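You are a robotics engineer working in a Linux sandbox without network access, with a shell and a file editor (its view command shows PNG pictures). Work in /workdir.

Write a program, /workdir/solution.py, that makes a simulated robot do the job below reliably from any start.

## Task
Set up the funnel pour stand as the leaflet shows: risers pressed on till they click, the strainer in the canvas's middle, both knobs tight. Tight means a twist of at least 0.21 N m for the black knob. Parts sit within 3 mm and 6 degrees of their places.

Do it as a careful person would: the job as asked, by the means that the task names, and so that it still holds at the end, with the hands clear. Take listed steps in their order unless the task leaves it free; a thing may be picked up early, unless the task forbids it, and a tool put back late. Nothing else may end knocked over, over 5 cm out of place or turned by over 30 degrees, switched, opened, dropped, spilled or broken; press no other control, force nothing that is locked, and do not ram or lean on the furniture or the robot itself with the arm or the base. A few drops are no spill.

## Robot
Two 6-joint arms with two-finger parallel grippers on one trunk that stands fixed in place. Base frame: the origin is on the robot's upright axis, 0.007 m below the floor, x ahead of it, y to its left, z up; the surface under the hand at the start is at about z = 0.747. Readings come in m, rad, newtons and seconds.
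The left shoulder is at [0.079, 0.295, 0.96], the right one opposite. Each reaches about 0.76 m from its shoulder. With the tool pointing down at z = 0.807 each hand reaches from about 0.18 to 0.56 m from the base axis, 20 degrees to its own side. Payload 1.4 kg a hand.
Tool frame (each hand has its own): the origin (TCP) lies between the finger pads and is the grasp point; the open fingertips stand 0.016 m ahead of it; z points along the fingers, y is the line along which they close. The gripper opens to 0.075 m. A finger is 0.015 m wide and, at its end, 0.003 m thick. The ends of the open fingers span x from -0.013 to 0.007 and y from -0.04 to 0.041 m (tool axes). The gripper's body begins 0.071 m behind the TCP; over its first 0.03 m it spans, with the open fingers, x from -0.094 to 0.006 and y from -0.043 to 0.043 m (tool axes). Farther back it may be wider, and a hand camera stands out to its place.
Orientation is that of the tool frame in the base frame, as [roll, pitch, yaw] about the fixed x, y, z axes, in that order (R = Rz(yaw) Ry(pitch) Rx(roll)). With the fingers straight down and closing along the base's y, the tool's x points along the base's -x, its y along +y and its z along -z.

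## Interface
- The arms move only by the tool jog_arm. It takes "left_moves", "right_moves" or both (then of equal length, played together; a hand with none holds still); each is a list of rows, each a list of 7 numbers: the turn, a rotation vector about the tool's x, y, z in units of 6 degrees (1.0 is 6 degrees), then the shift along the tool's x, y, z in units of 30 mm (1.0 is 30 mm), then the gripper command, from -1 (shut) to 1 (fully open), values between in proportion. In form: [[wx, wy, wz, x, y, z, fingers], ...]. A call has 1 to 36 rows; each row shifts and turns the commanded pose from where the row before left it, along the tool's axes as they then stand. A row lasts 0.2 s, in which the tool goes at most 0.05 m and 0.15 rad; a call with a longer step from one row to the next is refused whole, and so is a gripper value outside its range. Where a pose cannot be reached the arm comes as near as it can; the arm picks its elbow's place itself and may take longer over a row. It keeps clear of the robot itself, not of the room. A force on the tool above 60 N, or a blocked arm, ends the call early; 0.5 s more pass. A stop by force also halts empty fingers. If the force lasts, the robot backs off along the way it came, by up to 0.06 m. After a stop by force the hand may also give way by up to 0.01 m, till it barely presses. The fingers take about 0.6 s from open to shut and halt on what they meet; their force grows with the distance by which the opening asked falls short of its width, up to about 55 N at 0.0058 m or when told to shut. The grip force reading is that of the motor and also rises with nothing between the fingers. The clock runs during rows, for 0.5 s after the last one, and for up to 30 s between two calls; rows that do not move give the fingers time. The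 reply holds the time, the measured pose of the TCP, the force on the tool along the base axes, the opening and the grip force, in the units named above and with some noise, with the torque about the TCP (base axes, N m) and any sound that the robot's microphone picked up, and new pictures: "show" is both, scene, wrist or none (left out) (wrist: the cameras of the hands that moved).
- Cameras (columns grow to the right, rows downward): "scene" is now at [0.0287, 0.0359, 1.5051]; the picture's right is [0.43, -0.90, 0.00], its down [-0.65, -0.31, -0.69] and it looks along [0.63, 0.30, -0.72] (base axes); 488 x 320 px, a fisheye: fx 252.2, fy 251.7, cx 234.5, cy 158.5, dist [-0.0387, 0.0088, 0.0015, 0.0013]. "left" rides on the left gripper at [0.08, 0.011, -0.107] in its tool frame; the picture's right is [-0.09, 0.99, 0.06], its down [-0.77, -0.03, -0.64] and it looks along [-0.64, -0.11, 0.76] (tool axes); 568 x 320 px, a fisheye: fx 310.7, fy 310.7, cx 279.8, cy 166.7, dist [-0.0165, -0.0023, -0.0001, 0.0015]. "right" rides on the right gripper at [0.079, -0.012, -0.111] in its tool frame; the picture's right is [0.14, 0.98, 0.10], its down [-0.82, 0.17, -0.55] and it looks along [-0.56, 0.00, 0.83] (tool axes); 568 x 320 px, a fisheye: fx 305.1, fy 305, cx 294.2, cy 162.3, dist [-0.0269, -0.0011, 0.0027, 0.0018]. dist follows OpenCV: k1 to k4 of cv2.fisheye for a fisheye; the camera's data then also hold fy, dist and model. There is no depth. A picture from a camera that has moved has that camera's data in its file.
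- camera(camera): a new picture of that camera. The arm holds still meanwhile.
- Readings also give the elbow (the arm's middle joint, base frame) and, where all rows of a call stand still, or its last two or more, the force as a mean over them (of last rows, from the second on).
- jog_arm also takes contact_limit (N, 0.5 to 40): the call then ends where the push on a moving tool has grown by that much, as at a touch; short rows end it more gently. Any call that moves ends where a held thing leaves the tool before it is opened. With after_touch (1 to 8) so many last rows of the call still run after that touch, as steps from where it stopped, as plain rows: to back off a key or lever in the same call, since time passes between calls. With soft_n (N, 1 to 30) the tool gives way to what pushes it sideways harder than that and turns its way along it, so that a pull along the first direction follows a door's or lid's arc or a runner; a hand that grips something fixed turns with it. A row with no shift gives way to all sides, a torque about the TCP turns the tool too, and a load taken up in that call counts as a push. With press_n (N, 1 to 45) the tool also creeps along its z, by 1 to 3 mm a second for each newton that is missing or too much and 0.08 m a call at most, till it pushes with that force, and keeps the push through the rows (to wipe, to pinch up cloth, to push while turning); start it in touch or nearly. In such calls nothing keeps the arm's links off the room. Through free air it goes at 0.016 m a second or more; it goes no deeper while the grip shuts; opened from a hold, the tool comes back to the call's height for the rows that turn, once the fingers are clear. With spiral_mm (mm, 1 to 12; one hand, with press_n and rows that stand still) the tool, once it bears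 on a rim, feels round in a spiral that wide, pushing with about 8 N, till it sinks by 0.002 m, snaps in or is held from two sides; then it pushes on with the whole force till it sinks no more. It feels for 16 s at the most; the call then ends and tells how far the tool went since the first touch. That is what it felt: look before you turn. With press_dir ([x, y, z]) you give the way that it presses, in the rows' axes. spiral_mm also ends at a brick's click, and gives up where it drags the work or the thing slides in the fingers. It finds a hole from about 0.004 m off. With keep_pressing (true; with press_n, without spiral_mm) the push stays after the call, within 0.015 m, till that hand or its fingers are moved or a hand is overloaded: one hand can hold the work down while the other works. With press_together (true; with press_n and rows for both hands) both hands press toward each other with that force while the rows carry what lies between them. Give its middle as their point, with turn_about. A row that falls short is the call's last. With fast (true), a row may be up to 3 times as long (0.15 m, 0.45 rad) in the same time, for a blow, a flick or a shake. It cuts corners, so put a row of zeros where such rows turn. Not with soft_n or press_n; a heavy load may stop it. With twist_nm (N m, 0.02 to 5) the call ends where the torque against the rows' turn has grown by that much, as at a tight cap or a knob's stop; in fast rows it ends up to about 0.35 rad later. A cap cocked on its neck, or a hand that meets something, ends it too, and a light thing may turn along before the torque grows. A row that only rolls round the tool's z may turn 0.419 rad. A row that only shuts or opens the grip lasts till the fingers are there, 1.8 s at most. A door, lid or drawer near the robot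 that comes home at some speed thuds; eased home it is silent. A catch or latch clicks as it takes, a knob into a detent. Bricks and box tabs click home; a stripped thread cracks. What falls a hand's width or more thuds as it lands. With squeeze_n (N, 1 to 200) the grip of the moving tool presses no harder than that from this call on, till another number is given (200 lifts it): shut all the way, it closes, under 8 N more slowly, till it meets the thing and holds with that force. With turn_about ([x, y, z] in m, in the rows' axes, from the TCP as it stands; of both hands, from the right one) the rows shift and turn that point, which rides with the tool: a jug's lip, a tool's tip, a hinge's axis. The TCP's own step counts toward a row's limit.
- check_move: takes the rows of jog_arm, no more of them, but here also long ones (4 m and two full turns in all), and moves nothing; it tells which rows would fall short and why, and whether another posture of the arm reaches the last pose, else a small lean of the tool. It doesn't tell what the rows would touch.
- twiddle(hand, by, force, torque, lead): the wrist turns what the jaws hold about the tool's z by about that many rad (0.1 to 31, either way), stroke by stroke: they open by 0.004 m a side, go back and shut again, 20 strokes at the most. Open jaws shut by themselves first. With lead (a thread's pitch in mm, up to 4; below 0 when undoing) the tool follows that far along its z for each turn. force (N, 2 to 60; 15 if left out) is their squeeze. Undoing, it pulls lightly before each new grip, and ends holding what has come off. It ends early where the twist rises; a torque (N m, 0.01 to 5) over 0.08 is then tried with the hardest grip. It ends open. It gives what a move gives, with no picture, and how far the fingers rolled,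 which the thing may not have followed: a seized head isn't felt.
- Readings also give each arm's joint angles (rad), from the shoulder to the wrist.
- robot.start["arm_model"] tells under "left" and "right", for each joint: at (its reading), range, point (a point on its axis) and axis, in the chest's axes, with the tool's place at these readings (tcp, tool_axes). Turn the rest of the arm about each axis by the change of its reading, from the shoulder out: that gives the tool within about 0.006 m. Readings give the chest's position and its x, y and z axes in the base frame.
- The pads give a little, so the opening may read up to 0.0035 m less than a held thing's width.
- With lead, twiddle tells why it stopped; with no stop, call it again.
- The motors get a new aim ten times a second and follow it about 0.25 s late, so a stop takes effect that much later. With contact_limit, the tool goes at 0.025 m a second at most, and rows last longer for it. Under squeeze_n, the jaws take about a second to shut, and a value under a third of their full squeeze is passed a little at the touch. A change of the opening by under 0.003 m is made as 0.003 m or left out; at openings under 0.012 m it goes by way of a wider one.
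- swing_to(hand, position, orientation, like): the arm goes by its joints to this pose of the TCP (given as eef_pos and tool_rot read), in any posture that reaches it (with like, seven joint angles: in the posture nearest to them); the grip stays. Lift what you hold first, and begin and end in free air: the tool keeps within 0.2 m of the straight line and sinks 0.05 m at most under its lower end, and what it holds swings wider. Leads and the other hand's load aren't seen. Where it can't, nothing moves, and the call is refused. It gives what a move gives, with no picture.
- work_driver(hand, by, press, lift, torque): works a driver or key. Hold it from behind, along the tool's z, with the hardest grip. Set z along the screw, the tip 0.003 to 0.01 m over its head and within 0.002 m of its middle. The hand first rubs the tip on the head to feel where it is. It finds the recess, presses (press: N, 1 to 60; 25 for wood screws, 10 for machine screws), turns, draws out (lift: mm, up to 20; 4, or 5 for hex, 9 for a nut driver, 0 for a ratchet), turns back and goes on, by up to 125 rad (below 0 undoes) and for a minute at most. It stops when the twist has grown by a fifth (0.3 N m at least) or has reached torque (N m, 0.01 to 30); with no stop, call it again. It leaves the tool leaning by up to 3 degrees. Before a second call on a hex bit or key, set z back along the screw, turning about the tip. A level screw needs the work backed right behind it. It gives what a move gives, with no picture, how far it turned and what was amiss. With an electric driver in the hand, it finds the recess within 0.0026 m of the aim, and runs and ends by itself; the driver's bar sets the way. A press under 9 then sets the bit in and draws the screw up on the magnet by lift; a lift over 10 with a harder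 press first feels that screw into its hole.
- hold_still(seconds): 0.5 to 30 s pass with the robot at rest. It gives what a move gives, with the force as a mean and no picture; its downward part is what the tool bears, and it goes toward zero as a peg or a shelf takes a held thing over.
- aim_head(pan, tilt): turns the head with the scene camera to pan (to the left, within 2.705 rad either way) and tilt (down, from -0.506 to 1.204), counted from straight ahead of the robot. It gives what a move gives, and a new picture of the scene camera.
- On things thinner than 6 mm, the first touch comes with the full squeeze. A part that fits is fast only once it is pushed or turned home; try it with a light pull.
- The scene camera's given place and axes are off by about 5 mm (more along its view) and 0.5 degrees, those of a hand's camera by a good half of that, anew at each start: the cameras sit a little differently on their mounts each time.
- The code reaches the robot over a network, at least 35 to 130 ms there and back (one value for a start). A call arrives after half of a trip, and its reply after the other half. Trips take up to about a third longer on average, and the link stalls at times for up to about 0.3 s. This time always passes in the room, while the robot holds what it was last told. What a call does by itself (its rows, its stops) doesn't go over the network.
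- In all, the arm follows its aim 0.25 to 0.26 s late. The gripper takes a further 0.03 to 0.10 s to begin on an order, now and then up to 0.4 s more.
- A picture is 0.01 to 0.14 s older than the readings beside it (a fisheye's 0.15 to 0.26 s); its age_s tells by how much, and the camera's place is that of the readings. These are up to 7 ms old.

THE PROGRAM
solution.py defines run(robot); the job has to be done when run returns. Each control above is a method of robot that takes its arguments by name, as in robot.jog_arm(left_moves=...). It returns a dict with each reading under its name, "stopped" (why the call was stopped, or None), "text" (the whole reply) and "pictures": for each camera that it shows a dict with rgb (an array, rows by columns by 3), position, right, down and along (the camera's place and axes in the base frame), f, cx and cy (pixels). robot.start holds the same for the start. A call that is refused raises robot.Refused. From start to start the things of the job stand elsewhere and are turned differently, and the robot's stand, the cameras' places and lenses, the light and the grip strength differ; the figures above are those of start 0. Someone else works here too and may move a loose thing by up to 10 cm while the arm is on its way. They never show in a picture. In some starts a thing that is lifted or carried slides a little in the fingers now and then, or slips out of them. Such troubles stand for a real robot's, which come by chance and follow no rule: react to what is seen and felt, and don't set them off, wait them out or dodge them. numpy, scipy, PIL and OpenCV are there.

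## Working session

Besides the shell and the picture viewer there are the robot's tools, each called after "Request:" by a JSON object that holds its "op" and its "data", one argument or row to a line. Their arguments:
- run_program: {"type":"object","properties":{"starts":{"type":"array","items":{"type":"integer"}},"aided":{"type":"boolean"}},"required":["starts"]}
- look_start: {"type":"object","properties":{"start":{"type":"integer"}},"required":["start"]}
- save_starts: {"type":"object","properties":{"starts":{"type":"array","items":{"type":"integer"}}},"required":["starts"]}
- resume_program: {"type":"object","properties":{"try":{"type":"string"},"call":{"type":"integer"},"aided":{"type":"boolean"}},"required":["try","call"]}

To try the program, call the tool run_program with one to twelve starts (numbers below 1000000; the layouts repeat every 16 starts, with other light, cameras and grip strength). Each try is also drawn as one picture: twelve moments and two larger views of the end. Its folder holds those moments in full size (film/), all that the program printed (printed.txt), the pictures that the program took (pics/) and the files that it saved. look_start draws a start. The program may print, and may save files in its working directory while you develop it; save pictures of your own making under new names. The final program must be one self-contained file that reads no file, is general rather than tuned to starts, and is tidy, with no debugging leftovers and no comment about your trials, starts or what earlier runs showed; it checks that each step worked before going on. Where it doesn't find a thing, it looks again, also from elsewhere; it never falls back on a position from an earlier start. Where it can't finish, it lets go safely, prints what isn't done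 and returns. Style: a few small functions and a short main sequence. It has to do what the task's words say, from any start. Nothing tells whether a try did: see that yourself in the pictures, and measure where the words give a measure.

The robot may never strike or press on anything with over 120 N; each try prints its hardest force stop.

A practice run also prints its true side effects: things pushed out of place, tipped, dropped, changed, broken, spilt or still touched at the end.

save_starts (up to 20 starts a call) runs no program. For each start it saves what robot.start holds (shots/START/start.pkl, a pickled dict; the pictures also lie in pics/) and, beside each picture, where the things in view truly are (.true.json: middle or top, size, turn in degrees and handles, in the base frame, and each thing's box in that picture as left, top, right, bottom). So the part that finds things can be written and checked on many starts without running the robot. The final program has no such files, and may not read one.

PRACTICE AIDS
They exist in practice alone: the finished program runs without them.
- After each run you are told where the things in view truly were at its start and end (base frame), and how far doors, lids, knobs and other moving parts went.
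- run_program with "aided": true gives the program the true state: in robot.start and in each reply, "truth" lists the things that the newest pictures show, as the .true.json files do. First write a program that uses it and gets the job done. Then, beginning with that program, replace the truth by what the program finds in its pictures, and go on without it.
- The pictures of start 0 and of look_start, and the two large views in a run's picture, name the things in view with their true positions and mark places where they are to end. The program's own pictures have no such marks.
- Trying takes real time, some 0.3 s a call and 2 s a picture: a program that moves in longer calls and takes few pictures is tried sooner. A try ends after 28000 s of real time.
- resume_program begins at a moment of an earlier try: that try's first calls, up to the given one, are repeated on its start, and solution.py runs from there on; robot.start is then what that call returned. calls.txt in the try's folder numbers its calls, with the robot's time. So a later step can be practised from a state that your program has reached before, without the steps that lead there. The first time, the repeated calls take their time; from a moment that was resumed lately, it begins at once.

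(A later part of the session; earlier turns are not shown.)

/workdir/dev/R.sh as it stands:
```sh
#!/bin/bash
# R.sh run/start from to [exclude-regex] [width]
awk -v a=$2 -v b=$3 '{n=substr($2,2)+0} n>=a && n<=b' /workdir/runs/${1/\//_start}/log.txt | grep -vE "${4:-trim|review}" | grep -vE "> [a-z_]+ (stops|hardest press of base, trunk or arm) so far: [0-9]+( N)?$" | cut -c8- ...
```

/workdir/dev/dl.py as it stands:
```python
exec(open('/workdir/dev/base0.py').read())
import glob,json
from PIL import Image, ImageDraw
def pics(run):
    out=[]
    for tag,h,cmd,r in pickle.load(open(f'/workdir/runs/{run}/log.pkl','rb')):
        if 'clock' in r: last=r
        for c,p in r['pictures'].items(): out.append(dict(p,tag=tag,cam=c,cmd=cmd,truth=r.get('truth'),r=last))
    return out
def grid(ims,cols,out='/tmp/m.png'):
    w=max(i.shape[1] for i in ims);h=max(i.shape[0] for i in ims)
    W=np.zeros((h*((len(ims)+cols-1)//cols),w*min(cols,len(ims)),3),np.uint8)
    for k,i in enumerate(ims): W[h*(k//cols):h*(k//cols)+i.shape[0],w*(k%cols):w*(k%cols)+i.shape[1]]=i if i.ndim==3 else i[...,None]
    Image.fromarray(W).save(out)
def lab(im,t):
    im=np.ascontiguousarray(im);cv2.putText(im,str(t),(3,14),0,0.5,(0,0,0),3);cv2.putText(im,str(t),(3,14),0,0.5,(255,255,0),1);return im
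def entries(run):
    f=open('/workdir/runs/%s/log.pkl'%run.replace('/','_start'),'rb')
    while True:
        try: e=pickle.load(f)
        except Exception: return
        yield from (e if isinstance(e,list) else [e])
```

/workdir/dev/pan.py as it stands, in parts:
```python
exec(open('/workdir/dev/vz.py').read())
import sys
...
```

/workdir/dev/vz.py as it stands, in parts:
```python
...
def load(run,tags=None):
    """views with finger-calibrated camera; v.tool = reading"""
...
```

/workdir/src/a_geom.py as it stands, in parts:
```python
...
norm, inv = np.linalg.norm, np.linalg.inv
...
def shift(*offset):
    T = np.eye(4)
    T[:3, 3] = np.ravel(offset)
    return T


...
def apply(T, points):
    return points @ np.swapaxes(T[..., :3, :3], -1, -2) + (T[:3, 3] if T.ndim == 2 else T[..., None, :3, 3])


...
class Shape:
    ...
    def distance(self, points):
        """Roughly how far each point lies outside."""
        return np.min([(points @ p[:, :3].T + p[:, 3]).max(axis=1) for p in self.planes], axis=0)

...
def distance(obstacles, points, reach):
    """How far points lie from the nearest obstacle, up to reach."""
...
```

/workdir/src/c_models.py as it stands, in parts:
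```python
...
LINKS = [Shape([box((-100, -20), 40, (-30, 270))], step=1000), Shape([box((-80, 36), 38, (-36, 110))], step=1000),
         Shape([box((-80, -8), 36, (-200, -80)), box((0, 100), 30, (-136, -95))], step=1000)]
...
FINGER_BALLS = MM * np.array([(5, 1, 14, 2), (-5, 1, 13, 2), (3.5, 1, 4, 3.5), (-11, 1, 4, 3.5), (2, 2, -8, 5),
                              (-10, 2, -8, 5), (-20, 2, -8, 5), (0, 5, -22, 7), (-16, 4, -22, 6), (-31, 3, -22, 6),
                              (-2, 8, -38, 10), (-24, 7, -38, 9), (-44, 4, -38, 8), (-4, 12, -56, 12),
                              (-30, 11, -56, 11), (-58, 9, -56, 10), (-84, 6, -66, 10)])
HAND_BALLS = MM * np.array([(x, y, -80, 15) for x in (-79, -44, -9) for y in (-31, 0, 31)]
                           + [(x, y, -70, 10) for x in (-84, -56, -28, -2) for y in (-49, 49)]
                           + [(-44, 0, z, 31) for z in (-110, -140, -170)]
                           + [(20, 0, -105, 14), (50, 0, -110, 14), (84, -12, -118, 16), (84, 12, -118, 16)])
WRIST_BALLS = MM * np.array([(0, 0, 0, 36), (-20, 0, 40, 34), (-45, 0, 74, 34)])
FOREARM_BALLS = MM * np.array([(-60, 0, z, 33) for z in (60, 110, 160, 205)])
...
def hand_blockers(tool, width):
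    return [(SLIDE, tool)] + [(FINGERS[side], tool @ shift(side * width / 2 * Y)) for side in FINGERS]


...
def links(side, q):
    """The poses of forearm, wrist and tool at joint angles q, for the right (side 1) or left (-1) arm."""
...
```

View /tmp/m.png

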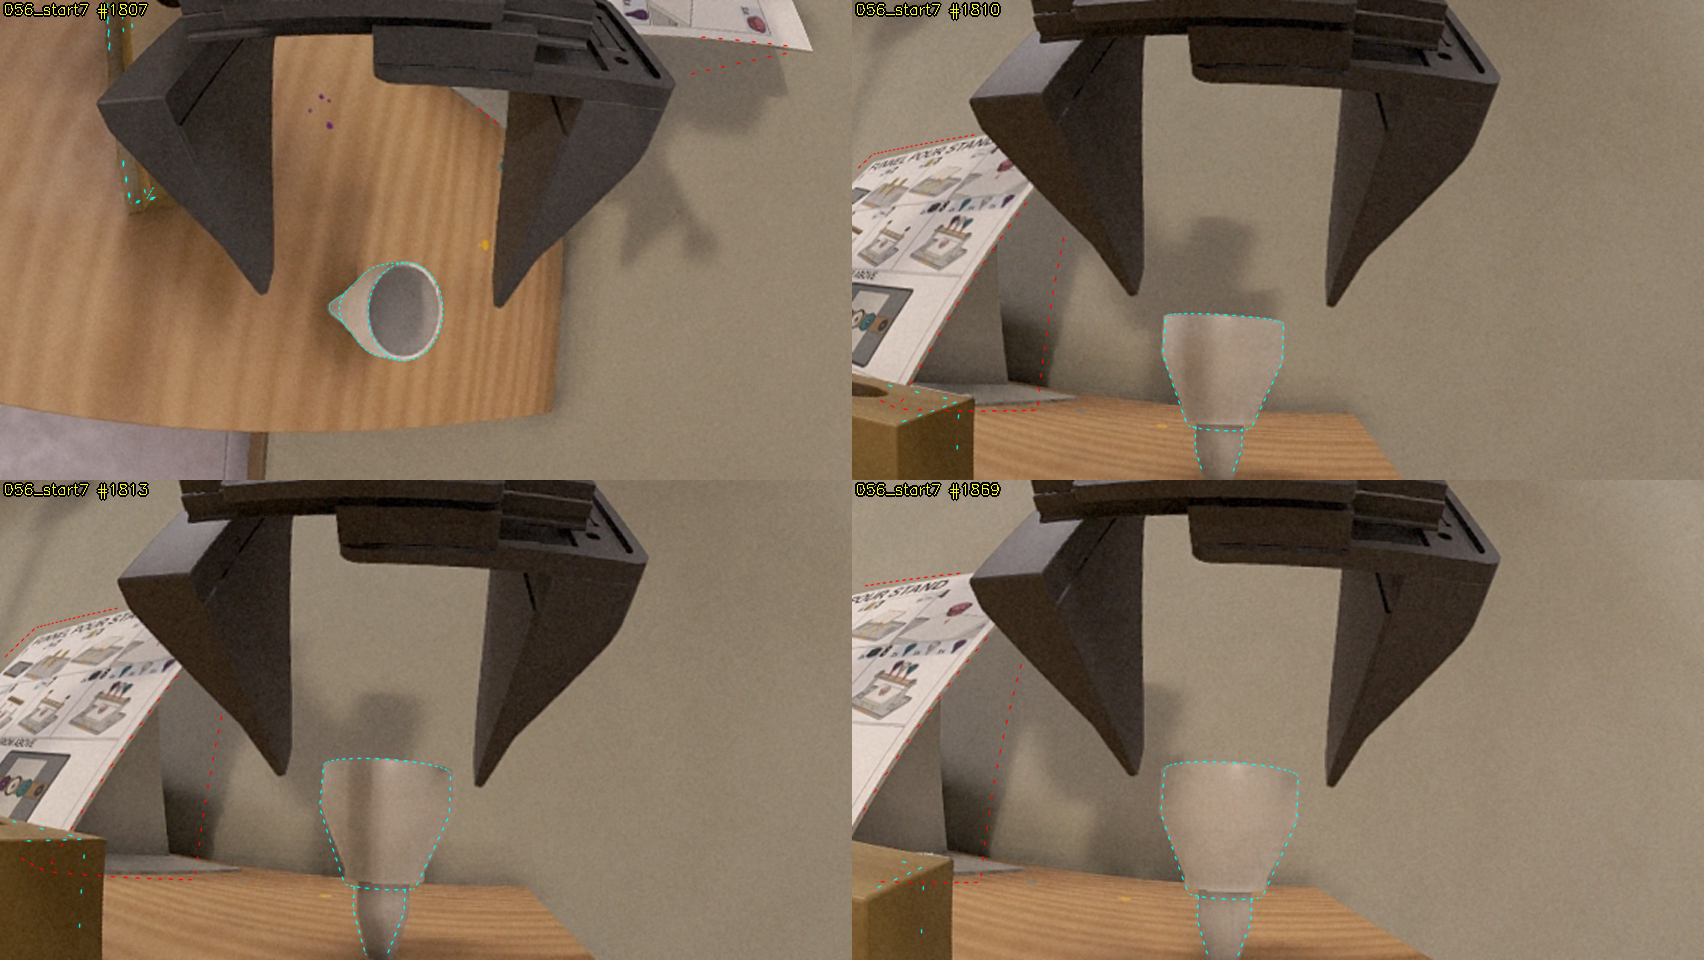

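```bash
cd /workdir && dev/R.sh 056/16 1290 1352 "review|cross|anchor" 170 | head -70
```

```text
#1290 side 0.000 [0. 0. 0. -0. 0. -0.]
#1291 hold 0.609 [-0. -0. 0. -0.5 -0.4 -0.5]
#1291 line [-2.5 -5.1 48.8 29.1 -0.4 20.5]
#1292 > jog_arm left hand out of reach, approached as far as the arm can: row 1 (row 1: the arm would meet the other arm; short by 0.005 m and 0.017 rad)
#1293 trim (1, 1, 1) [5.1 -2.4 -34.8 0.2 29.1 -20.5] [5.5 -2.5 -34. ] [-0.3 0.1 0.3 0.1 -0.1 0.1]
#1294 > jog_arm left hand out of reach, approached as far as the arm can: row 1 (row 1: the arm would meet the other arm; short by 0.004 m and 0.017 rad)
#1295 trim (1, 1, 1) [5.5 -2.5 -34. 0.6 26.8 -20.8] [5.6 -2.6 -33.7] [-0.3 0.1 0.4 0.1 -0.1 0.1]
#1296 > jog_arm left hand out of reach, approached as far as the arm can: row 1 (row 1: the arm would meet the other arm; short by 0.004 m and 0.017 rad)
#1297 trim (1, 1, 1) [5.6 -2.6 -33.7 0.7 26.2 -20.6] [5.6 -2.6 -33.7] [-0.4 0.1 0.4 0.1 -0.1 0.1]
#1298 > jog_arm left hand out of reach, approached as far as the arm can: row 1 (row 1: the arm would meet the other arm; short by 0.003 m and 0.0 rad)
#1299 trim (1, 1, 1) [5.6 -2.6 -33.7 0.8 26.3 -21.1] [5.6 -2.6 -33.7] [-0.4 0.1 0.4 0.1 -0.1 0.1]
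#1300 > jog_arm left hand out of reach, approached as far as the arm can: row 1 (row 1: the arm would meet the other arm; short by 0.004 m and 0.017 rad)
#1301 trim (1, 1, 1) [5.6 -2.6 -33.7 0.8 26.3 -21.1] [5.6 -2.6 -33.7] [-0.4 0.1 0.4 0.1 -0.1 0.1]
#1302 > jog_arm left hand out of reach, approached as far as the arm can: row 1 (row 1: the arm would meet the other arm; short by 0.004 m and 0.017 rad)
#1303 trim (1, 1, 1) [5.6 -2.6 -33.7 0.9 26.3 -21.1] [5.6 -2.6 -33.7] [-0.4 0.1 0.4 0.1 -0.1 0.1]
#1304 > jog_arm left hand out of reach, approached as far as the arm can: row 1 (row 1: the arm would meet the other arm; short by 0.004 m and 0.017 rad)
#1305 trim (1, 1, 1) [5.6 -2.6 -33.7 0.9 26.3 -21.1] [5.6 -2.6 -33.7] [-0.4 0.1 0.4 0.1 -0.1 0.1]
#1306 > jog_arm left hand out of reach, approached as far as the arm can: row 1 (row 1: the arm would meet the other arm; short by 0.004 m and 0.017 rad)
#1307 trim (1, 1, 1) [5.6 -2.6 -33.7 0.9 26.3 -21.1] [5.6 -2.6 -33.7] [-0.4 0.1 0.4 0.1 -0.1 0.1]
#1308 > jog_arm left hand out of reach, approached as far as the arm can: row 1 (row 1: the arm would meet the other arm; short by 0.004 m and 0.017 rad)
#1309 trim (1, 1, 1) [5.6 -2.6 -33.7 0.9 26.3 -21.1] [5.6 -2.6 -33.7] [-0.4 0.1 0.4 0.1 -0.1 0.1]
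#1310 side 0.000 [-0. -0. -0. 0. 0. 0.]
#1311 hold 0.626 [-0. 0. 0. 0.3 1. -0.6]
#1311 line [-2.6 -5.6 47.6 26.4 -2.1 20.6]
#1312 > jog_arm left hand out of reach, approached as far as the arm can: row 1 (row 1: the arm would meet the other arm; short by 0.003 m and 0.0 rad)
#1313 trim (1, 1, 1) [5.6 -2.5 -33.6 1.9 26.4 -20.6] [5.7 -2.6 -33.6] [-0.4 0.1 0.4 0.1 -0.2 0.1]
#1314 > jog_arm left hand out of reach, approached as far as the arm can: row 1 (row 1: the arm would meet the other arm; short by 0.003 m and 0.0 rad)
#1315 trim (1, 1, 1) [5.7 -2.6 -33.6 1.4 26.4 -20.7] [5.7 -2.8 -33.6] [-0.4 0.1 0.4 0.1 -0.2 0.1]
#1316 > jog_arm left hand out of reach, approached as far as the arm can: row 1 (row 1: the arm would meet the other arm; short by 0.004 m and 0.0 rad)
#1317 trim (1, 1, 1) [5.7 -2.8 -33.6 1.1 26.4 -20.9] [5.7 -2.8 -33.6] [-0.4 0.1 0.4 0.1 -0.2 0.1]
#1318 > jog_arm left hand out of reach, approached as far as the arm can: row 2 (row 2: the arm would meet the other arm; short by 0.02 m and 0.035 rad)
#1319 trim (1, 1, 1) [5.7 -2.8 -33.6 0.9 26.4 -20.9] [5.6 -2.7 -33.7] [-0.4 0.1 0.4 0.1 -0.2 0.1]
#1320 > jog_arm left hand out of reach, approached as far as the arm can: row 1 (row 1: the arm would meet the other arm; short by 0.003 m and 0.0 rad)
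#1321 trim (1, 1, 1) [5.6 -2.7 -33.7 0.8 26.5 -20.2] [5.6 -2.6 -33.6] [-0.3 0.1 0.4 0.1 -0.2 0.1]
#1322 > jog_arm left hand out of reach, approached as far as the arm can: row 2 (row 2: the arm would meet the other arm; short by 0.02 m and 0.035 rad)
#1323 trim (1, 1, 1) [5.6 -2.6 -33.6 0.8 26.3 -20.2] [5.7 -2.7 -33.7] [-0.3 0.1 0.4 0.1 -0.2 0.1]
#1324 > jog_arm left hand out of reach, approached as far as the arm can: row 1 (row 1: the arm would meet the other arm; short by 0.004 m and 0.017 rad)
#1325 trim (1, 1, 1) [5.7 -2.7 -33.7 0.8 26.3 -20.2] [5.7 -2.8 -33.6] [-0.4 0.1 0.4 0.1 -0.2 0.1]
#1326 > jog_arm left hand out of reach, approached as far as the arm can: row 2 (row 2: the arm would meet the other arm; short by 0.02 m and 0.035 rad)
#1327 trim (1, 1, 1) [5.7 -2.8 -33.6 0.8 26.3 -20.8] [5.7 -2.7 -33.7] [-0.4 0.1 0.4 0.1 -0.2 0.1]
#1328 > jog_arm left hand out of reach, approached as far as the arm can: row 1 (row 1: the arm would meet the other arm; short by 0.004 m and 0.017 rad)
#1329 trim (1, 1, 1) [5.7 -2.7 -33.7 0.8 26.4 -20.7] [5.7 -2.8 -33.7] [-0.4 0.1 0.4 0.1 -0.2 0.1]
#1330 side 0.000 [-0. 0. 0. -0. -0. 0.]
#1331 hold 0.619 [0. -0. -0. -0.3 1. -0.5]
#1331 line [-2.4 -5.7 47.7 25.9 -1.8 21.5]
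#1332 > jog_arm left hand out of reach, approached as far as the arm can: row 1 (row 1: the arm would meet the other arm; short by 0.003 m and 0.0 rad)
#1333 trim (1, 1, 1) [5.7 -2.4 -33.7 1.7 25.9 -21.5] [5.7 -2.4 -33.7] [-0.4 0.1 0.4 0.1 -0.2 0.1]
#1334 > jog_arm left hand out of reach, approached as far as the arm can: row 1 (row 1: the arm would meet the other arm; short by 0.003 m and 0.0 rad)
#1335 trim (1, 1, 1) [5.7 -2.4 -33.7 1.7 25.9 -21.5] [5.7 -2.4 -33.7] [-0.4 0.1 0.4 0.1 -0.2 0.1]
#1336 > jog_arm left hand out of reach, approached as far as the arm can: row 1 (row 1: the arm would meet the other arm; short by 0.003 m and 0.0 rad)
#1337 trim (1, 1, 1) [5.7 -2.4 -33.7 1.7 25.9 -21.5] [5.7 -2.4 -33.6] [-0.4 0.1 0.4 0.1 -0.2 0.1]
#1338 > jog_arm left hand out of reach, approached as far as the arm can: row 2 (row 2: the arm would meet the other arm; short by 0.02 m and 0.035 rad)
#1339 trim (1, 1, 1) [5.7 -2.4 -33.6 1.7 25.9 -21.6] [5.7 -2.4 -33.7] [-0.4 0.1 0.4 0.1 -0.2 0.1]
#1340 > jog_arm left hand out of reach, approached as far as the arm can: row 1 (row 1: the arm would meet the other arm; short by 0.004 m and 0.0 rad)
#1341 trim (1, 1, 1) [5.7 -2.4 -33.7 1.7 25.9 -21.5] [5.7 -2.4 -33.6] [-0.4 0.1 0.4 0.1 -0.2 0.1]
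#1342 > jog_arm left hand out of reach, approached as far as the arm can: row 1 (row 1: the arm would meet the other arm; short by 0.003 m and 0.0 rad)
#1343 trim (1, 1, 1) [5.7 -2.4 -33.6 1.7 25.9 -21.6] [5.7 -2.4 -33.7] [-0.4 0.1 0.4 0.1 -0.2 0.1]
#1344 > jog_arm left hand out of reach, approached as far as the arm can: row 1 (row 1: the arm would meet the other arm; short by 0.003 m and 0.0 rad)
#1345 trim (1, 1, 1) [5.7 -2.4 -33.7 1.7 25.9 -21.5] [5.7 -2.4 -33.7] [-0.4 0.1 0.4 0.1 -0.2 0.1]
#1346 > jog_arm left hand out of reach, approached as far as the arm can: row 1 (row 1: the arm would meet the other arm; short by 0.004 m and 0.017 rad)
#1347 trim (1, 1, 1) [5.7 -2.4 -33.7 1.7 25.9 -21.5] [5.7 -2.4 -33.7] [-0.4 0.1 0.4 0.1 -0.2 0.1]
#1348 > jog_arm left hand out of reach, approached as far as the arm can: row 1 (row 1: the arm would meet the other arm; short by 0.004 m and 0.017 rad)
#1349 trim (1, 1, 1) [5.7 -2.4 -33.7 1.7 25.9 -21.5] [5.7 -2.4 -33.7] [-0.4 0.1 0.4 0.1 -0.2 0.1]
#1349 SETBACK knob the knob doesn't get over its place
#1351 > jog_arm right hand out of reach, approached as far as the arm can: row 1 (row 1: the arm would meet the other arm; short by 0.016 m and 0.017 rad)
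```

```bash
cd /workdir && dev/R.sh 056/1 755 775 "trim|review|cross|anchor" 170 | head -12; echo; dev/R.sh 056/7 390 408 "trim|review|cross|anchor" 170 | head -12; echo; dev/R.sh 056/7 1312 1335 "trim|review|cross|anchor" 170 | head -12; echo; dev/R.sh 056/11 462 482 "trim|review|cross|anchor" 170 | head -12; grep -h " tight " runs/056_start*/log.txt | cut -c8-150 | head -30
```

```text
#757 refit post 0.439 [-3.9 -4.6 -1.4 4.8 6. -8.6]
#760 refit post 0.465 [0.3 -0.3 0.4 2.7 4.4 -2.4]
#767 table 3.417 2.760
#773 at grasp [0.6 -0.4 -0.3 11.8 -9.8 0.8]
#774 gripped 0.028 0.021
#774 SETBACK post the fingers missed the post

#392 refit riser 0.551 [1.1 -6.3 -0.6 -7.6 -2.4 -18.2]
#395 refit riser 0.564 [0.2 3.4 1. -5.3 -1.7 -10.4]
#404 table 1.356 1.357
#406 at grasp [-0.1 -0.3 0.5 4.5 14.4 -1.6]
#407 gripped 0.041 0.029
#407 SETBACK riser the fingers missed the riser

#1313 refit knob 0.667 [-0.2 -1.2 -0.5 -1.7 -0.8 1. ]
#1316 refit knob 0.619 [0.9 0. 0.2 -0.7 0.3 -10.2]
#1325 table -0.337 1.592
#1333 at grasp [1.1 -0.9 0.3 -8.9 -11. 9.2]
#1334 gripped 0.029 0.000
#1334 SETBACK knob the fingers missed the knob

#462 push 28 [3.5 -1.5 -2.6 5.9 -27.3 11.5] [-3.8, -3.4, 26.0] 0.012
#462 slant 0.000
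#463 > jog_arm heard: snap
#463 push 34 [6.1 -4.1 -7.9 -3.3 -36.9 11.7] [1.1, 0.8, 29.8] 0.012
#466 DONE riser TRUE [41.8 -42.2 8.5] tilt 0 yaw 71 ERR [0.2 0.2 -0. ]
#466 SNAP riser
#469 locate riser 0.543 (([-1.1, 1.7, 0.1]), ([-0.8, 0.6, 0. ]))
#469 plan riser take [0.8 inf] put [2.3 0. ] total 15.434 spot 75 arm 0 grip 43 0.919 [-0.5 0.1 -0.9] [-0. -0.4 -0.9] [0.5 -0.3 0.8]
#472 refit riser 0.628 [0.5 1.4 -4.9 -0.3 0.5 17.8]
#475 refit riser 0.638 [1.5 -0.4 0.1 0.3 1.4 -5.2]
#480 at grasp [0.4 0.6 -1. 10.9 -1.4 5.1]
#481 gripped 0.041 0.029
#1122 tight 4.531 0.130 [0.14, 0.15, 0.24, 0.41, 0.65, 0.69] TRUE [125.7  -0.1 143. ] tilt 0 yaw -158 ERR [-0.6  0.2  5. ]
#1520 tight 4.906 0.150 [0.2, 0.16, 0.23, 0.4, 0.66, 0.71] TRUE [-124.9   -2.   143. ] tilt 0 yaw 48 ERR [ 2.9  0.8 -3. ]
#1220 tight 4.531 0.120 [0.09, 0.15, 0.23, 0.4, 0.58, 0.7] TRUE [125.1  -1.5 143. ] tilt 0 yaw 41 ERR [0.4 0.7 0.7]
#1559 tight 4.750 0.100 [0.12, 0.12, 0.12, 0.21, 0.4, 0.46] TRUE [-125.1    0.6  143. ] tilt 0 yaw -13 ERR [ 0.1 -0.6  1.6]
#1054 tight 4.500 0.105 [0.1, 0.12, 0.13, 0.2, 0.4, 0.52] TRUE [125.  -2. 143.] tilt 1 yaw -148 ERR [-0.5  2.6  3.9]
#1391 tight 4.844 0.130 [0.16, 0.12, 0.14, 0.31, 0.49, 0.64] TRUE [-125.    3.  143.] tilt 1 yaw -64 ERR [-0.5 -2.4  3.7]
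#1140 tight 4.625 0.130 [0.5, 0.3, 0.11, 0.38, 0.64, 0.57] TRUE [125.6   0.4 143. ] tilt 0 yaw -41 ERR [0.2 0.3 2.4]
#1340 tight 4.625 0.140 [0.58, 0.34, 0.01, 0.38, 0.73, 0.52] TRUE [-124.7   -0.2  143. ] tilt 0 yaw -86 ERR [-1.  -0.3  1.7]
#1137 tight 4.750 0.130 [0.46, 0.29, -0.04, 0.35, 0.66, 0.49] TRUE [126.   -1.2 143. ] tilt 0 yaw 138 ERR [0.5 3.1 3.8]
#1691 tight 4.625 0.110 [0.42, 0.28, 0.07, 0.26, 0.56, 0.42] TRUE [-125.     2.2  143. ] tilt 1 yaw -41 ERR [-0.6 -1.9  3.8]
#1427 tight 4.969 0.150 [0.45, 0.31, -0.1, 0.38, 0.61, 0.54] TRUE [126.1  -0.6 143. ] tilt 0 yaw -19 ERR [-1.4  1.7  2.1]
#1811 tight 4.875 0.150 [0.54, 0.31, 0.06, 0.31, 0.64, 0.53] TRUE [-124.1    1.7  143. ] tilt 0 yaw -109 ERR [-1.1 -2.3  3.4]
#1252 tight 4.938 0.140 [0.44, 0.42, 0.16, 0.42, 0.69, 0.65] TRUE [125.6   0.3 143. ] tilt 0 yaw 160 ERR [0.9 0.9 4.2]
#1486 tight 4.500 0.120 [0.21, 0.2, 0.29, 0.43, 0.18, 0.42] TRUE [-124.3    0.4  144. ] tilt 0 yaw 157 ERR [-2.1  1.6  0.6]
#1387 tight 4.844 0.150 [0.31, 0.55, 0.43, 0.19, 0.46, 0.48] TRUE [-125.   -1.  143.] tilt 0 yaw 168 ERR [1.  2.  3.7]
#1641 tight 4.656 0.140 [0.16, 0.16, 0.24, 0.42, 0.65, 0.67] TRUE [125.  -0. 143.] tilt 0 yaw 43 ERR [-0.1  0.5  1.9]
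#1175 tight 4.531 0.120 [0.15, 0.15, 0.13, 0.22, 0.47, 0.59] TRUE [-125.1    1.8  143. ] tilt 1 yaw 8 ERR [ 0.6 -2.4  3.2]
#1422 tight 4.625 0.140 [0.19, 0.22, 0.21, 0.37, 0.59, 0.75] TRUE [124.2  -1.9 143. ] tilt 0 yaw 161 ERR [0.2 2.9 4.9]
#1240 tight 4.844 0.130 [0.14, 0.14, 0.24, 0.37, 0.55, 0.71] TRUE [125.1  -0.9 143. ] tilt 0 yaw 136 ERR [ 0.8 -0.7  0.1]
#1739 tight 4.938 0.140 [0.14, 0.2, 0.18, 0.21, 0.65, 0.78] TRUE [-125.3   -0.1  143. ] tilt 1 yaw 20 ERR [0.4 0.7 2.8]
```

```bash
cd /workdir && dev/R.sh 056/16 1255 1275 "trim|review|cross" 200 | head -30; echo ...; dev/R.sh 056/16 1349 1375 "trim|review|cross" 200 | head -30; echo ...;  dev/R.sh 056/16 1468 1530 "trim|review|cross" 200 | head -40; grep -c "meet the other arm" runs/05[2-6]_start*/log.txt | grep -v ":0"
```

```text
#1256 > jog_arm left hand out of reach, approached as far as the arm can: row 1 (row 1: the arm would meet the other arm; short by 0.004 m and 0.017 rad)
#1258 > jog_arm left hand out of reach, approached as far as the arm can: row 2 (row 2: the arm would meet the other arm; short by 0.02 m and 0.035 rad)
#1260 > jog_arm left hand out of reach, approached as far as the arm can: row 1 (row 1: the arm would meet the other arm; short by 0.004 m and 0.017 rad)
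#1262 > jog_arm left hand out of reach, approached as far as the arm can: row 1 (row 1: the arm would meet the other arm; short by 0.003 m and 0.0 rad)
#1264 > jog_arm left hand out of reach, approached as far as the arm can: row 1 (row 1: the arm would meet the other arm; short by 0.003 m and 0.0 rad)
#1266 > jog_arm left hand out of reach, approached as far as the arm can: row 1 (row 1: the arm would meet the other arm; short by 0.004 m and 0.017 rad)
#1268 > jog_arm left hand out of reach, approached as far as the arm can: row 1 (row 1: the arm would meet the other arm; short by 0.004 m and 0.017 rad)
#1270 anchor 0.539 [2.4 1.3 -0.7 7.7 1.6 0.4]
#1270 side 0.000 [0. 0. 0. -0. -0. -0.]
#1271 hold 0.611 [-0. -0. 0. 0.2 -0.7 -0.2]
#1271 anchor 0.578 [0.1 0.5 -1.1 0.1 -0.6 -2.1]
#1271 line [-2.4 -4.7 49.1 30.3 -0.2 20. ]
#1272 > jog_arm left hand out of reach, approached as far as the arm can: row 1 (row 1: the arm would meet the other arm; short by 0.005 m and 0.017 rad)
#1274 > jog_arm left hand out of reach, approached as far as the arm can: row 1 (row 1: the arm would meet the other arm; short by 0.005 m and 0.017 rad)
...
#1349 SETBACK knob the knob doesn't get over its place
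#1351 > jog_arm right hand out of reach, approached as far as the arm can: row 1 (row 1: the arm would meet the other arm; short by 0.016 m and 0.017 rad)
#1354 > jog_arm left hand out of reach, approached as far as the arm can: row 1 (row 1: the arm would meet the other arm; short by 0.005 m and 0.0 rad)
#1356 > jog_arm right hand out of reach, approached as far as the arm can: row 1 (row 1: the arm would meet the other arm; short by 0.012 m and 0.017 rad)
#1361 stand 0.558 0.558 [-1.6 0.6 -0. 0.1 0.6 -18.2] False
#1362 hold 0.639 [-0. -0. 0. -2.7 -4.2 1.8]
#1362 plan knob take [inf 0.] put [inf 0.1] total 0.143 spot 0 arm 1 grip 16 0.000 [-0. 0. -1.] [0.3 0. -1. ] [0.5 0.3 0.9]
#1362 SNAP holding knob
#1362 arc 13 [0. 0. 0. 0. 1.1 inf inf inf inf inf inf inf 1.2 0. 0. 0. ]
#1363 > jog_arm left hand out of reach, approached as far as the arm can: row 14 (row 14: the arm would meet the other arm; short by 0.013 m and 0.017 rad)
#1365 watch 53 0 9.593 9.593 -0.926
#1366 > jog_arm right hand out of reach, approached as far as the arm can: row 1 (row 1: the arm would meet the other arm; short by 0.011 m and 0.017 rad)
#1369 anchor 0.536 [2.7 0.9 -0.2 9.9 0.6 0.4]
#1369 side 0.000 [-0. -0. 0. 0. 0. 0.]
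#1370 hold 0.628 [0. 0. -0. 0.2 0.6 -0.4]
#1370 anchor 0.543 [0.1 2.9 -2.3 1.8 0. 8.9]
#1370 line [-17.1 -10. 37.4 -19.6 -13.7 -20.1]
#1371 > jog_arm left hand out of reach, approached as far as the arm can: row 2 (row 2: the arm would meet the other arm; short by 0.015 m and 0.017 rad)
#1373 > jog_arm left hand out of reach, approached as far as the arm can: row 2 (row 2: the arm would meet the other arm; short by 0.018 m and 0.017 rad)
#1375 > jog_arm left hand out of reach, approached as far as the arm can: row 2 (row 2: the arm would meet the other arm; short by 0.017 m and 0.017 rad)
...
#1468 SETBACK knob the knob doesn't get over its place
#1470 > jog_arm right hand out of reach, approached as far as the arm can: row 1 (row 1: the arm would meet the other arm; short by 0.013 m and 0.017 rad)
#1473 > jog_arm left hand out of reach, approached as far as the arm can: row 1 (row 1: the arm would meet the other arm; short by 0.006 m and 0.0 rad)
#1479 hold 0.591 [0.1 -0.1 -0.2 0.5 -2.7 0.3]
#1493 stand 0.488 0.488 [-1. -1. 1.6 8.2 -3. -3. ] False
#1496 locate knob 0.582 (([-0.5, 0.5, -1.7]), ([0., 0., 1.]))
#1496 plan knob take [0.2 0.4] put [inf 0.2] total 1.183 spot 0 arm 1 grip 8 0.653 [0.1 0.1 -1. ] [0.1 0. -1. ] [0.5 0.3 0.9]
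#1501 refit knob 0.651 [1.8 -0.5 3.1 0.6 -0.7 -27.2]
#1504 refit knob 0.626 [-1.8 -0.9 0.1 -0.5 0.4 -6.1]
#1512 table -0.977 2.227
#1514 at grasp [-0.1 -0.1 1.8 0.9 -1.6 0.4]
#1515 gripped 0.029 0.029
#1517 hold 0.654 [0.4 -0.1 0.3 1. 5.4 -2.3]
#1517 plan knob take [inf 0.] put [inf 0.2] total 0.540 spot 0 arm 1 grip 16 0.000 [0.1 0. -1. ] [0.1 0. -1. ] [0.5 0.3 0.9]
#1517 SNAP holding knob
#1517 arc 13 [0.3 0.3 0.4 0.6 1. inf inf inf inf inf inf 1.6 1. 0.6 0.4 0.3]
#1519 watch 63 0 9.149 9.149 -0.928
#1520 > jog_arm right hand out of reach, approached as far as the arm can: row 36 (row 36: the arm would meet the other arm; short by 0.035 m and 0.052 rad)
#1521 > jog_arm right hand out of reach, approached as far as the arm can: row 1 (row 1: the arm would meet the other arm; short by 0.034 m and 0.052 rad)
#1524 anchor 0.544 [3. 0.5 -1.7 8.8 -4.1 -0.7]
#1524 side 0.000 [-0. 0. 0. 0. 0. -0.]
#1525 hold 0.643 [-0.1 0. 0.1 1.3 -1.7 -1.4]
#1525 anchor 0.575 [0.4 0.8 -3.1 5.6 -0. 7.5]
#1525 line [-2. -0.6 33.5 -0.9 3.1 -5.4]
#1528 anchor 0.544 [2.8 0.7 0.5 8.6 -3.7 -8.7]
#1528 side 0.000 [0. 0. -0. -0. -0. 0.]
#1529 hold 0.596 [0.1 -0. -0.1 1.2 -0.5 -2.2]
#1529 anchor 0.576 [-0.1 2. -0.7 5.9 -0.6 -2.6]
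#1529 line [0.5 0.2 12.1 -1.9 -4.1 7.8]
runs/052_start0/log.txt:3
runs/052_start12/log.txt:89
runs/055_start1/log.txt:10
runs/055_start13/log.txt:2
runs/055_start3/log.txt:1
runs/055_start4/log.txt:45
runs/056_start1/log.txt:1
runs/056_start13/log.txt:2
runs/056_start16/log.txt:105
runs/056_start22/log.txt:2
```

```bash
cd /workdir && for r in 052/0 052/12 055/1 055/13 055/3 055/4 056/1 056/13 056/16 056/22; do echo "== $r"; f=runs/${r/\//_start}/log.txt; grep -vE "trim|review|cross|anchor|hold|side " $f | grep -B2 -m2 "meet the other arm" | cut -c8-190; done; cat dev/unsnap.py; cat dev/jq.py
```

```text
== 052/0
#327 push 6 [-0.2 -0.6  0.6 -1.9  8.1 -5. ]
#328 push 12 [-0.3 -1.2 -0.3 -4.2  8.6 -5. ]
#329    > jog_arm left hand out of reach, approached as far as the arm can: row 2 (row 2: the arm would meet the other arm; short by 0.016 m and 0.035 rad)
#330 push 20 [-0.4 -1.  -0.3 -3.2  9.3 -5. ]
#331    > jog_arm left hand out of reach, approached as far as the arm can: row 5 (row 5: the arm would meet the other arm; short by 0.019 m and 0.052 rad) | heard: snap
== 052/12
#296    > swing_to stops so far: 1
#297    > jog_arm stops so far: 1
#298    > jog_arm right hand out of reach, approached as far as the arm can: row 34 (row 34: the arm would meet the other arm; short by 0.027 m and 0.035 rad) | stops so far: 1
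#299    > jog_arm right hand out of reach, approached as far as the arm can: row 1 (row 1: the arm would meet the other arm; short by 0.033 m and 0.035 rad) | stops so far: 1
== 055/1
#322 felt [0. 0. 0.] [-0.1  0.3 -0.8 -9.2 13.3 -1. ] TRUE [-41.9  41.6   9.5] tilt 1 yaw -145 ERR [ 0.1  0.9 -1.8]
#322 tapped [0. 0. 0.] [-0.1  0.3 -0.8 -9.2 13.3 -1. ] TRUE [-41.9  41.6   9.5] tilt 1 yaw -145 ERR [ 0.1  0.9 -1.8]
#323    > jog_arm right hand out of reach, approached as far as the arm can: row 2 (row 2: the arm would meet the other arm; short by 0.014 m and 0.0 rad)

#327 push 12 [ -1.   -0.4  -2.5 -12.3  17.8  -1.4] [6.2, -3.8, 12.6]
#327   slant 0.000
#328    > jog_arm left hand out of reach, approached as far as the arm can: row 1 (row 1: the arm would meet the other arm; short by 0.011 m and 0.035 rad)
== 055/13
#577 watch 23 13 6.831 9.818
#577 TIGHT 2.184 (7, 0, np.float64(0.013518938590398162), np.int64(87), 114)
#578    > jog_arm left hand out of reach, approached as far as the arm can: row 17 (row 17: the arm would meet the other arm; short by 0.017 m and 0.07 rad)

#605 set [ 1.7 -0.8  1.3  4.3 12.8 -6.6] TRUE [ 3.   0.  54.8] tilt 0 yaw 148 ERR [-1.1 -0.8  2.1]
#619 set [ -1.   -0.2   1.5   5.9  18.7 -12.1] TRUE [ 1.   1.  55.8] tilt 1 yaw 147 ERR [-1.8 -1.3  1.3]
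#622    > jog_arm right hand out of reach, approached as far as the arm can: row 2 (row 2: the arm would meet the other arm; short by 0.014 m and 0.0 rad)
== 055/3
#290 felt [0. 0. 0.] [-0.2  1.6 -0.9 -5.2 -7.6  0.3] TRUE [42.3 41.7  8.5] tilt 0 yaw -69 ERR [-0.6  2.  -0.9]
#290 tapped [0. 0. 0.] [-0.2  1.6 -0.9 -5.2 -7.6  0.3] TRUE [42.3 41.7  8.5] tilt 0 yaw -69 ERR [-0.6  2.  -0.9]
#291    > jog_arm left hand out of reach, approached as far as the arm can: row 6 (row 6: the arm would meet the other arm; short by 0.026 m and 0.105 rad)
== 055/4
#376    > jog_arm stops so far: 1
#377    > jog_arm stops so far: 1
#378    > jog_arm left hand out of reach, approached as far as the arm can: row 4 (row 4: the arm would meet the other arm; short by 0.004 m and 0.0 rad) | stops so far: 1

#554    > jog_arm stops so far: 1
#554 TIGHT 793.617 (5, 0, np.float64(-0.036944317762721654), np.int64(49), 50)
#555    > jog_arm left hand out of reach, approached as far as the arm can: row 13 (row 13: the arm would meet the other arm; short by 0.025 m and 0.105 rad) | stops so far: 1
== 056/1
#268 felt [0. 0. 0.] [-0.3 -0.1 -0.5 -4.  -7.9 -2.3] TRUE [-41.9  41.6   9.5] tilt 0 yaw -93 ERR [-0.6  0.4 -1.5]
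#268 tapped [0. 0. 0.] [-0.3 -0.1 -0.5 -4.  -7.9 -2.3] TRUE [-41.9  41.6   9.5] tilt 0 yaw -93 ERR [-0.6  0.4 -1.5]
#269    > jog_arm right hand out of reach, approached as far as the arm can: row 5 (row 5: the arm would meet the other arm; short by 0.017 m and 0.052 rad)
== 056/13
#562 watch 19 11 7.024 10.281 -0.112
#562 TIGHT 3.113 (7, 0, np.float64(0.010778122316161272), np.int64(88), 115)
#563    > jog_arm left hand out of reach, approached as far as the arm can: row 17 (row 17: the arm would meet the other arm; short by 0.019 m and 0.087 rad)

#581 set [ 0.7 -0.5  1.6 -1.3 11.4 -4.3] TRUE [ 1.   1.  55.8] tilt 1 yaw 163 ERR [-0.2 -1.5  1.4]
#593 set [ 1.   0.2  1.5 10.5  7.1 -6.5] TRUE [ 2.   2.  54.8] tilt 0 yaw 163 ERR [-0.9 -1.9  2.3]
#596    > jog_arm right hand out of reach, approached as far as the arm can: row 2 (row 2: the arm would meet the other arm; short by 0.01 m and 0.0 rad)
== 056/16
#1162 arc 13 [0.  0.  0.  0.  1.2 inf inf inf inf inf inf inf 1.1 0.  0.  0. ]
#1164 watch 58 0 9.592 9.592 -0.929
#1165    > jog_arm right hand out of reach, approached as far as the arm can: row 36 (row 36: the arm would meet the other arm; short by 0.033 m and 0.052 rad)
#1166    > jog_arm right hand out of reach, approached as far as the arm can: row 1 (row 1: the arm would meet the other arm; short by 0.036 m and 0.052 rad)
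== 056/22
#1321 arc 13 [0.  0.  0.1 0.3 inf inf inf inf inf inf 0.2 0.  0.  0.  0.  0. ]
#1323 watch 65 0 9.481 9.481 -0.906
#1324    > jog_arm right hand out of reach, approached as far as the arm can: row 34 (row 34: the arm would meet the other arm; short by 0.007 m and 0.0 rad)
#1325    > jog_arm right hand out of reach, approached as far as the arm can: row 1 (row 1: the arm would meet the other arm; short by 0.02 m and 0.0 rad)
exec(open('/workdir/dev/simbase.py').read())
import re
def benchat(run,call):
    """the bench as at the last snapshot before a call, with the arms as they stood at the call"""
    d='/workdir/runs/'+run.replace('/','_start');n=max(int(f.split('snap')[1][:-4]) for f in glob.glob(d+'/snap*.pkl') if int(f.split('snap')[1][:-4])<=call)
    S=pickle.load(open(f'{d}/snap{n}.pkl','rb'));b=Bench(Fake(0));b.things += [Thing('support', k, WOOD) for k in (REST, TRESTLE)]
    for t, x in zip(b.things, S['things']): t.pose, t.placed, t.origin = (*x[1:], None)[:3]
    b.table,b.top,b.head_error=S['table'],S['top'],S['off']
    for a,dd in zip(b.arms,S['arms']): a.__dict__.update(dd); a.held = a.held and b.things[a.held]
    return b
"""jq.py run hand from to : joints and commanded leads"""
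exec(open('/workdir/dev/blk.py').read().split('for run in')[0])
run,H,a,b=sys.argv[1],sys.argv[2],int(sys.argv[3]),int(sys.argv[4]);cmd=None
for e in entries(run):
    r,k=e['r'],e['k']
    if e['i']>b: break
    if e['n']=='swing_to' and k['hand']==H:
        o=k['orientation'];cmd=shift(k['position'])@spin(Z,o[2])@spin(Y,o[1])@spin(X,o[0])
    elif e['n']=='jog_arm' and H+'_moves' in k and cmd is not None:
        for row in k[H+'_moves']:
            S=turn(np.array(row[:3])*6*DEG);S[:3,3]=np.array(row[3:6])*.03;cmd=cmd@S
    else: continue
    if e['i']>=a:
        q=np.delete(r[H+'_joint angles'],2);print(e['i'],e['n'][:5],len(k.get(H+'_moves',[])),q,((joint_angles(1 if H=='right' else -1,cmd)-q)*1000).round().astype(int),(np.array(r[H+'_eef_pos'])*1000).round().astype(int),(r['stopped'] or '')[:50])
```

```bash
cd /workdir && cat dev/vz.py | head -30; cat > dev/meet.py <<'E'
exec(open('/workdir/dev/vz.py').read())
import sys,pickle
out=[]
for run in sys.argv[1:]:
    run=run.replace('/','_start');last=None
    for e in entries(run):
        r=e['r']
        if 'left_joint angles' not in r: continue
        q=np.array([np.delete(r[h+'_joint angles'],2) for h in ('right','left')])
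        meet='meet the other arm' in r['text']
        if last is None or abs(q-last).max()>0.03:
            out.append((run,e['i'],meet,q,'right' if 'right_moves' in e['k'] else 'left'));last=q
pickle.dump(out,open('/tmp/meet.pkl','wb'))
E
python3 dev/meet.py 052/12 055/1 055/13 055/3 055/4 056/1 056/13 056/16 056/22 056/14 056/11
cat > /tmp/m2.py <<'E'
exec(open('/workdir/dev/vz.py').read())
import pickle
D=pickle.load(open('/tmp/meet.pkl','rb'))
def skel(side,q):
    f,w,t=links(side,q)
    sh=np.array([0.06,-0.3*side,0.96])
    P=dict(upper=(sh,f[:3,3]),fore=(apply(f,np.array([-.06,0,0])),w[:3,3]),wrist=(w[:3,3],apply(w,.074*Z)),hand=(apply(w,.074*Z),apply(t,np.array([-.044,0,-.07]))),fing=(apply(t,np.array([-.044,0,-.07])),apply(t,.016*Z)),cam=(apply(t,np.array([0,0,-.11])),apply(t,np.array([.09,0,-.118]))),slide=(apply(t,np.array([-.05,-.05,-.075])),apply(t,np.array([-.05,.05,-.075]))))
    return {k:np.linspace(*v,15) for k,v in P.items()}
def mine(q,who):
    s=1 if who=='right' else -1;a,b=(q[0],q[1]) if s==1 else (q[1],q[0])
    f,w,t=links(s,a);F=links(-s,b);body=hand_blockers(F[2],.03)+list(zip(LINKS,F))
    G=((t,HAND_BALLS),(t@shift(.037*Y),FINGER_BALLS),(t@shift(-.037*Y),FINGER_BALLS*[1,-1,1,1]),(w,WRIST_BALLS),(f,FOREARM_BALLS))
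    c=np.concatenate([apply(p,b[:,:3]) for p,b in G]);r=np.concatenate([b[:,3] for p,b in G])
    return (distance(body,c,r+.3)-r).min()
free=[]
for run,i,meet,q,who in D:
    A,B=skel(1,q[0]),skel(-1,q[1])
    d=sorted((norm(A[a][:,None]-B[b][None],axis=2).min(),a,b) for a in A for b in B)
    if meet: print(run,i,who,'mine %.0f'%(mine(q,who)*1000),['%.0f %s-%s'%(x*1000,a,b) for x,a,b in d[:3]])
    else: free.append((d[0],run,i,mine(q,who)))
free.sort(key=lambda x:x[0]);seen=set()
for d,run,i,m in free:
    if (d[1:],run) not in seen and len(seen)<14: seen.add((d[1:],run));print('free',run,i,'%.0f'%(d[0]*1000),d[1:],'mine %.0f'%(m*1000))
E
python3 /tmp/m2.py
```

```text
exec(open('/workdir/dev/dl.py').read())
fk0,ik0=fk,ik
import os
for f in sorted(glob.glob('/workdir/src/[a-y]_*.py')): exec(compile(open(f).read(),f,'exec'))
def draw(view,items,scale=2,crop=None,gamma=0.8,flip=True):
    im=cv2.resize(((view.rgb/255)**gamma*255).astype(np.uint8),None,fx=scale,fy=scale,interpolation=cv2.INTER_CUBIC)
    cols=[(255,0,0),(0,255,0),(0,80,255),(255,0,255),(0,255,255)]
    for k,(sh,T) in enumerate(items):
        _,uv,n,l=view.outline(sh,T)
        for u,nn,ll in zip(uv,n,l):
            t=np.array([nn[1],-nn[0]])*ll*0.2
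            a,b=[tuple(int(round(x*16)) for x in (u+s*t+0.5)*scale-0.5) for s in(-1,1)]
            cv2.line(im,a,b,cols[k%5],1,cv2.LINE_AA,4)
    if crop is not None:
        c=(view.project(np.asarray(crop[0]))+.5)*scale;r=int(crop[1]*scale)
        im=cv2.getRectSubPix(im,(2*r,2*r),(float(int(c[0]))+.5,float(int(c[1]))+.5))
    return np.ascontiguousarray(im[::-1,::-1]) if flip and view.size[0]==568 else im
def tpose(t): return shift(t['centre'])@turn(Z*t['yaw']*DEG)
def rrect(a,b,r,z):
    return np.array([[sx*(a-r)+r*np.cos(t),sy*(b-r)+r*np.sin(t),z] for k,(sx,sy) in enumerate([(1,1),(-1,1),(-1,-1),(1,-1)]) for t in k*np.pi/2+np.linspace(0,np.pi/2,5)])
from scipy.spatial import cKDTree
def bundle(make,par,D,fixed=(),widths=(4,4,3,3,2,2,1.5,1.5,1.2,1.2,1,1),slack=[.02]*3+[.1]*3,sig=3.0):
    """D: list of [views, pose, prior]"""
    keys=[k for k in par if k not in fixed];par=dict(par)
    for w in widths:
        S=make(**par);dP=[]
        for k in keys:
            S2=make(**dict(par,**{k:par[k]+0.002}));d=(S2.points[cKDTree(S2.points).query(S.points)[1]]-S.points)/0.002
            d[norm(d,axis=1)>0.004]=0;dP.append(d)
        tree=cKDTree(S.points);H=np.eye(len(keys))/sig**2;g=np.zeros(len(keys));sc=[]
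052_start12 298 right mine 43 ['121 fing-cam', '124 upper-hand', '124 upper-wrist']
052_start12 303 right mine 41 ['115 fing-cam', '124 upper-hand', '124 upper-wrist']
052_start12 546 left mine 62 ['84 upper-slide', '108 upper-fing', '108 upper-hand']
052_start12 556 right mine 92 ['76 upper-slide', '100 upper-fing', '100 upper-hand']
052_start12 560 right mine 93 ['76 upper-slide', '100 upper-fing', '100 upper-hand']
052_start12 562 right mine 93 ['76 upper-slide', '100 upper-fing', '100 upper-hand']
052_start12 568 right mine 93 ['76 upper-slide', '100 upper-fing', '100 upper-hand']
052_start12 576 right mine 94 ['76 upper-slide', '100 upper-fing', '100 upper-hand']
052_start12 580 right mine 94 ['75 upper-slide', '100 upper-fing', '100 upper-hand']
052_start12 584 right mine 94 ['76 upper-slide', '100 upper-fing', '100 upper-hand']
052_start12 588 right mine 95 ['76 upper-slide', '100 upper-fing', '100 upper-hand']
052_start12 592 right mine 96 ['76 upper-slide', '100 upper-fing', '100 upper-hand']
052_start12 596 right mine 97 ['76 upper-slide', '100 upper-fing', '100 upper-hand']
052_start12 600 right mine 97 ['76 upper-slide', '100 upper-fing', '100 upper-hand']
052_start12 608 right mine 98 ['76 upper-slide', '100 upper-fing', '100 upper-hand']
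052_start12 614 right mine 99 ['76 upper-slide', '100 upper-fing', '100 upper-hand']
052_start12 620 right mine 99 ['76 upper-slide', '100 upper-fing', '100 upper-hand']
052_start12 630 right mine 101 ['76 upper-slide', '100 upper-fing', '100 upper-hand']
052_start12 634 right mine 102 ['76 upper-slide', '100 upper-fing', '100 upper-hand']
052_start12 638 right mine 102 ['76 upper-slide', '100 upper-fing', '100 upper-hand']
055_start1 323 right mine 47 ['105 fing-cam', '142 slide-fore', '143 wrist-upper']
055_start1 347 right mine 38 ['123 fing-cam', '149 slide-fore', '152 fore-fore']
055_start1 354 left mine 35 ['110 fing-cam', '153 slide-fore', '153 fore-fore']
055_start13 578 left mine 17 ['119 wrist-slide', '123 hand-slide', '127 fore-slide']
055_start13 622 right mine 16 ['118 wrist-slide', '121 fore-slide', '128 hand-slide']
055_start3 291 left mine 53 ['118 cam-fing', '139 fore-slide', '173 fore-fore']
055_start4 378 left mine 23 ['122 fing-slide', '146 slide-wrist', '148 slide-hand']
055_start4 555 left mine 4 ['67 slide-cam', '67 fing-fing', '82 slide-slide']
055_start4 559 left mine 3 ['69 slide-cam', '70 fing-fing', '83 slide-slide']
055_start4 561 left mine 2 ['69 slide-cam', '70 fing-fing', '82 slide-slide']
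055_start4 563 left mine 2 ['69 slide-cam', '70 fing-fing', '82 slide-slide']
055_start4 565 left mine 2 ['69 slide-cam', '72 fing-fing', '81 slide-slide']
055_start4 571 left mine 0 ['69 slide-cam', '73 fing-fing', '81 slide-slide']
055_start4 577 left mine 1 ['69 slide-cam', '72 fing-fing', '82 slide-slide']
055_start4 593 left mine -1 ['67 slide-cam', '73 fing-fing', '83 slide-slide']
055_start4 772 left mine 17 ['50 fing-fing', '76 slide-fing', '85 hand-fing']
056_start1 269 right mine 54 ['130 fing-cam', '158 slide-fore', '175 wrist-upper']
056_start13 563 left mine 16 ['116 wrist-slide', '121 hand-slide', '123 fore-slide']
056_start13 596 right mine 16 ['119 wrist-slide', '121 fore-slide', '129 hand-slide']
056_start16 1165 right mine 21 ['61 cam-upper', '63 fing-cam', '130 slide-fore']
056_start16 1246 right mine 21 ['61 fing-cam', '63 cam-upper', '133 cam-fore']
056_start16 1363 left mine 36 ['61 fing-cam', '63 cam-upper', '130 cam-fore']
056_start16 1520 right mine 22 ['56 fing-cam', '62 cam-upper', '136 cam-fore']
056_start22 1324 right mine 29 ['59 cam-upper', '127 fing-upper', '137 cam-fore']
free 056_start22 1330 58 ('cam', 'upper') mine 45
free 056_start16 1171 61 ('cam', 'upper') mine 38
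free 055_start4 643 66 ('slide', 'cam') mine -5
free 055_start3 1436 69 ('fing', 'fing') mine 56
free 056_start16 1190 73 ('fing', 'slide') mine 28
free 056_start14 1470 76 ('fing', 'fing') mine 62
free 052_start12 625 76 ('upper', 'slide') mine 60
free 056_start16 740 81 ('fing', 'fing') mine 33
free 056_start13 638 82 ('fing', 'fing') mine 39
free 056_start1 518 82 ('slide', 'fing') mine 25
free 055_start1 907 83 ('fing', 'fing') mine 60
free 056_start11 1617 83 ('fing', 'fing') mine 66
free 056_start16 862 83 ('fing', 'cam') mine 59
free 055_start1 651 85 ('slide', 'fing') mine 21
```

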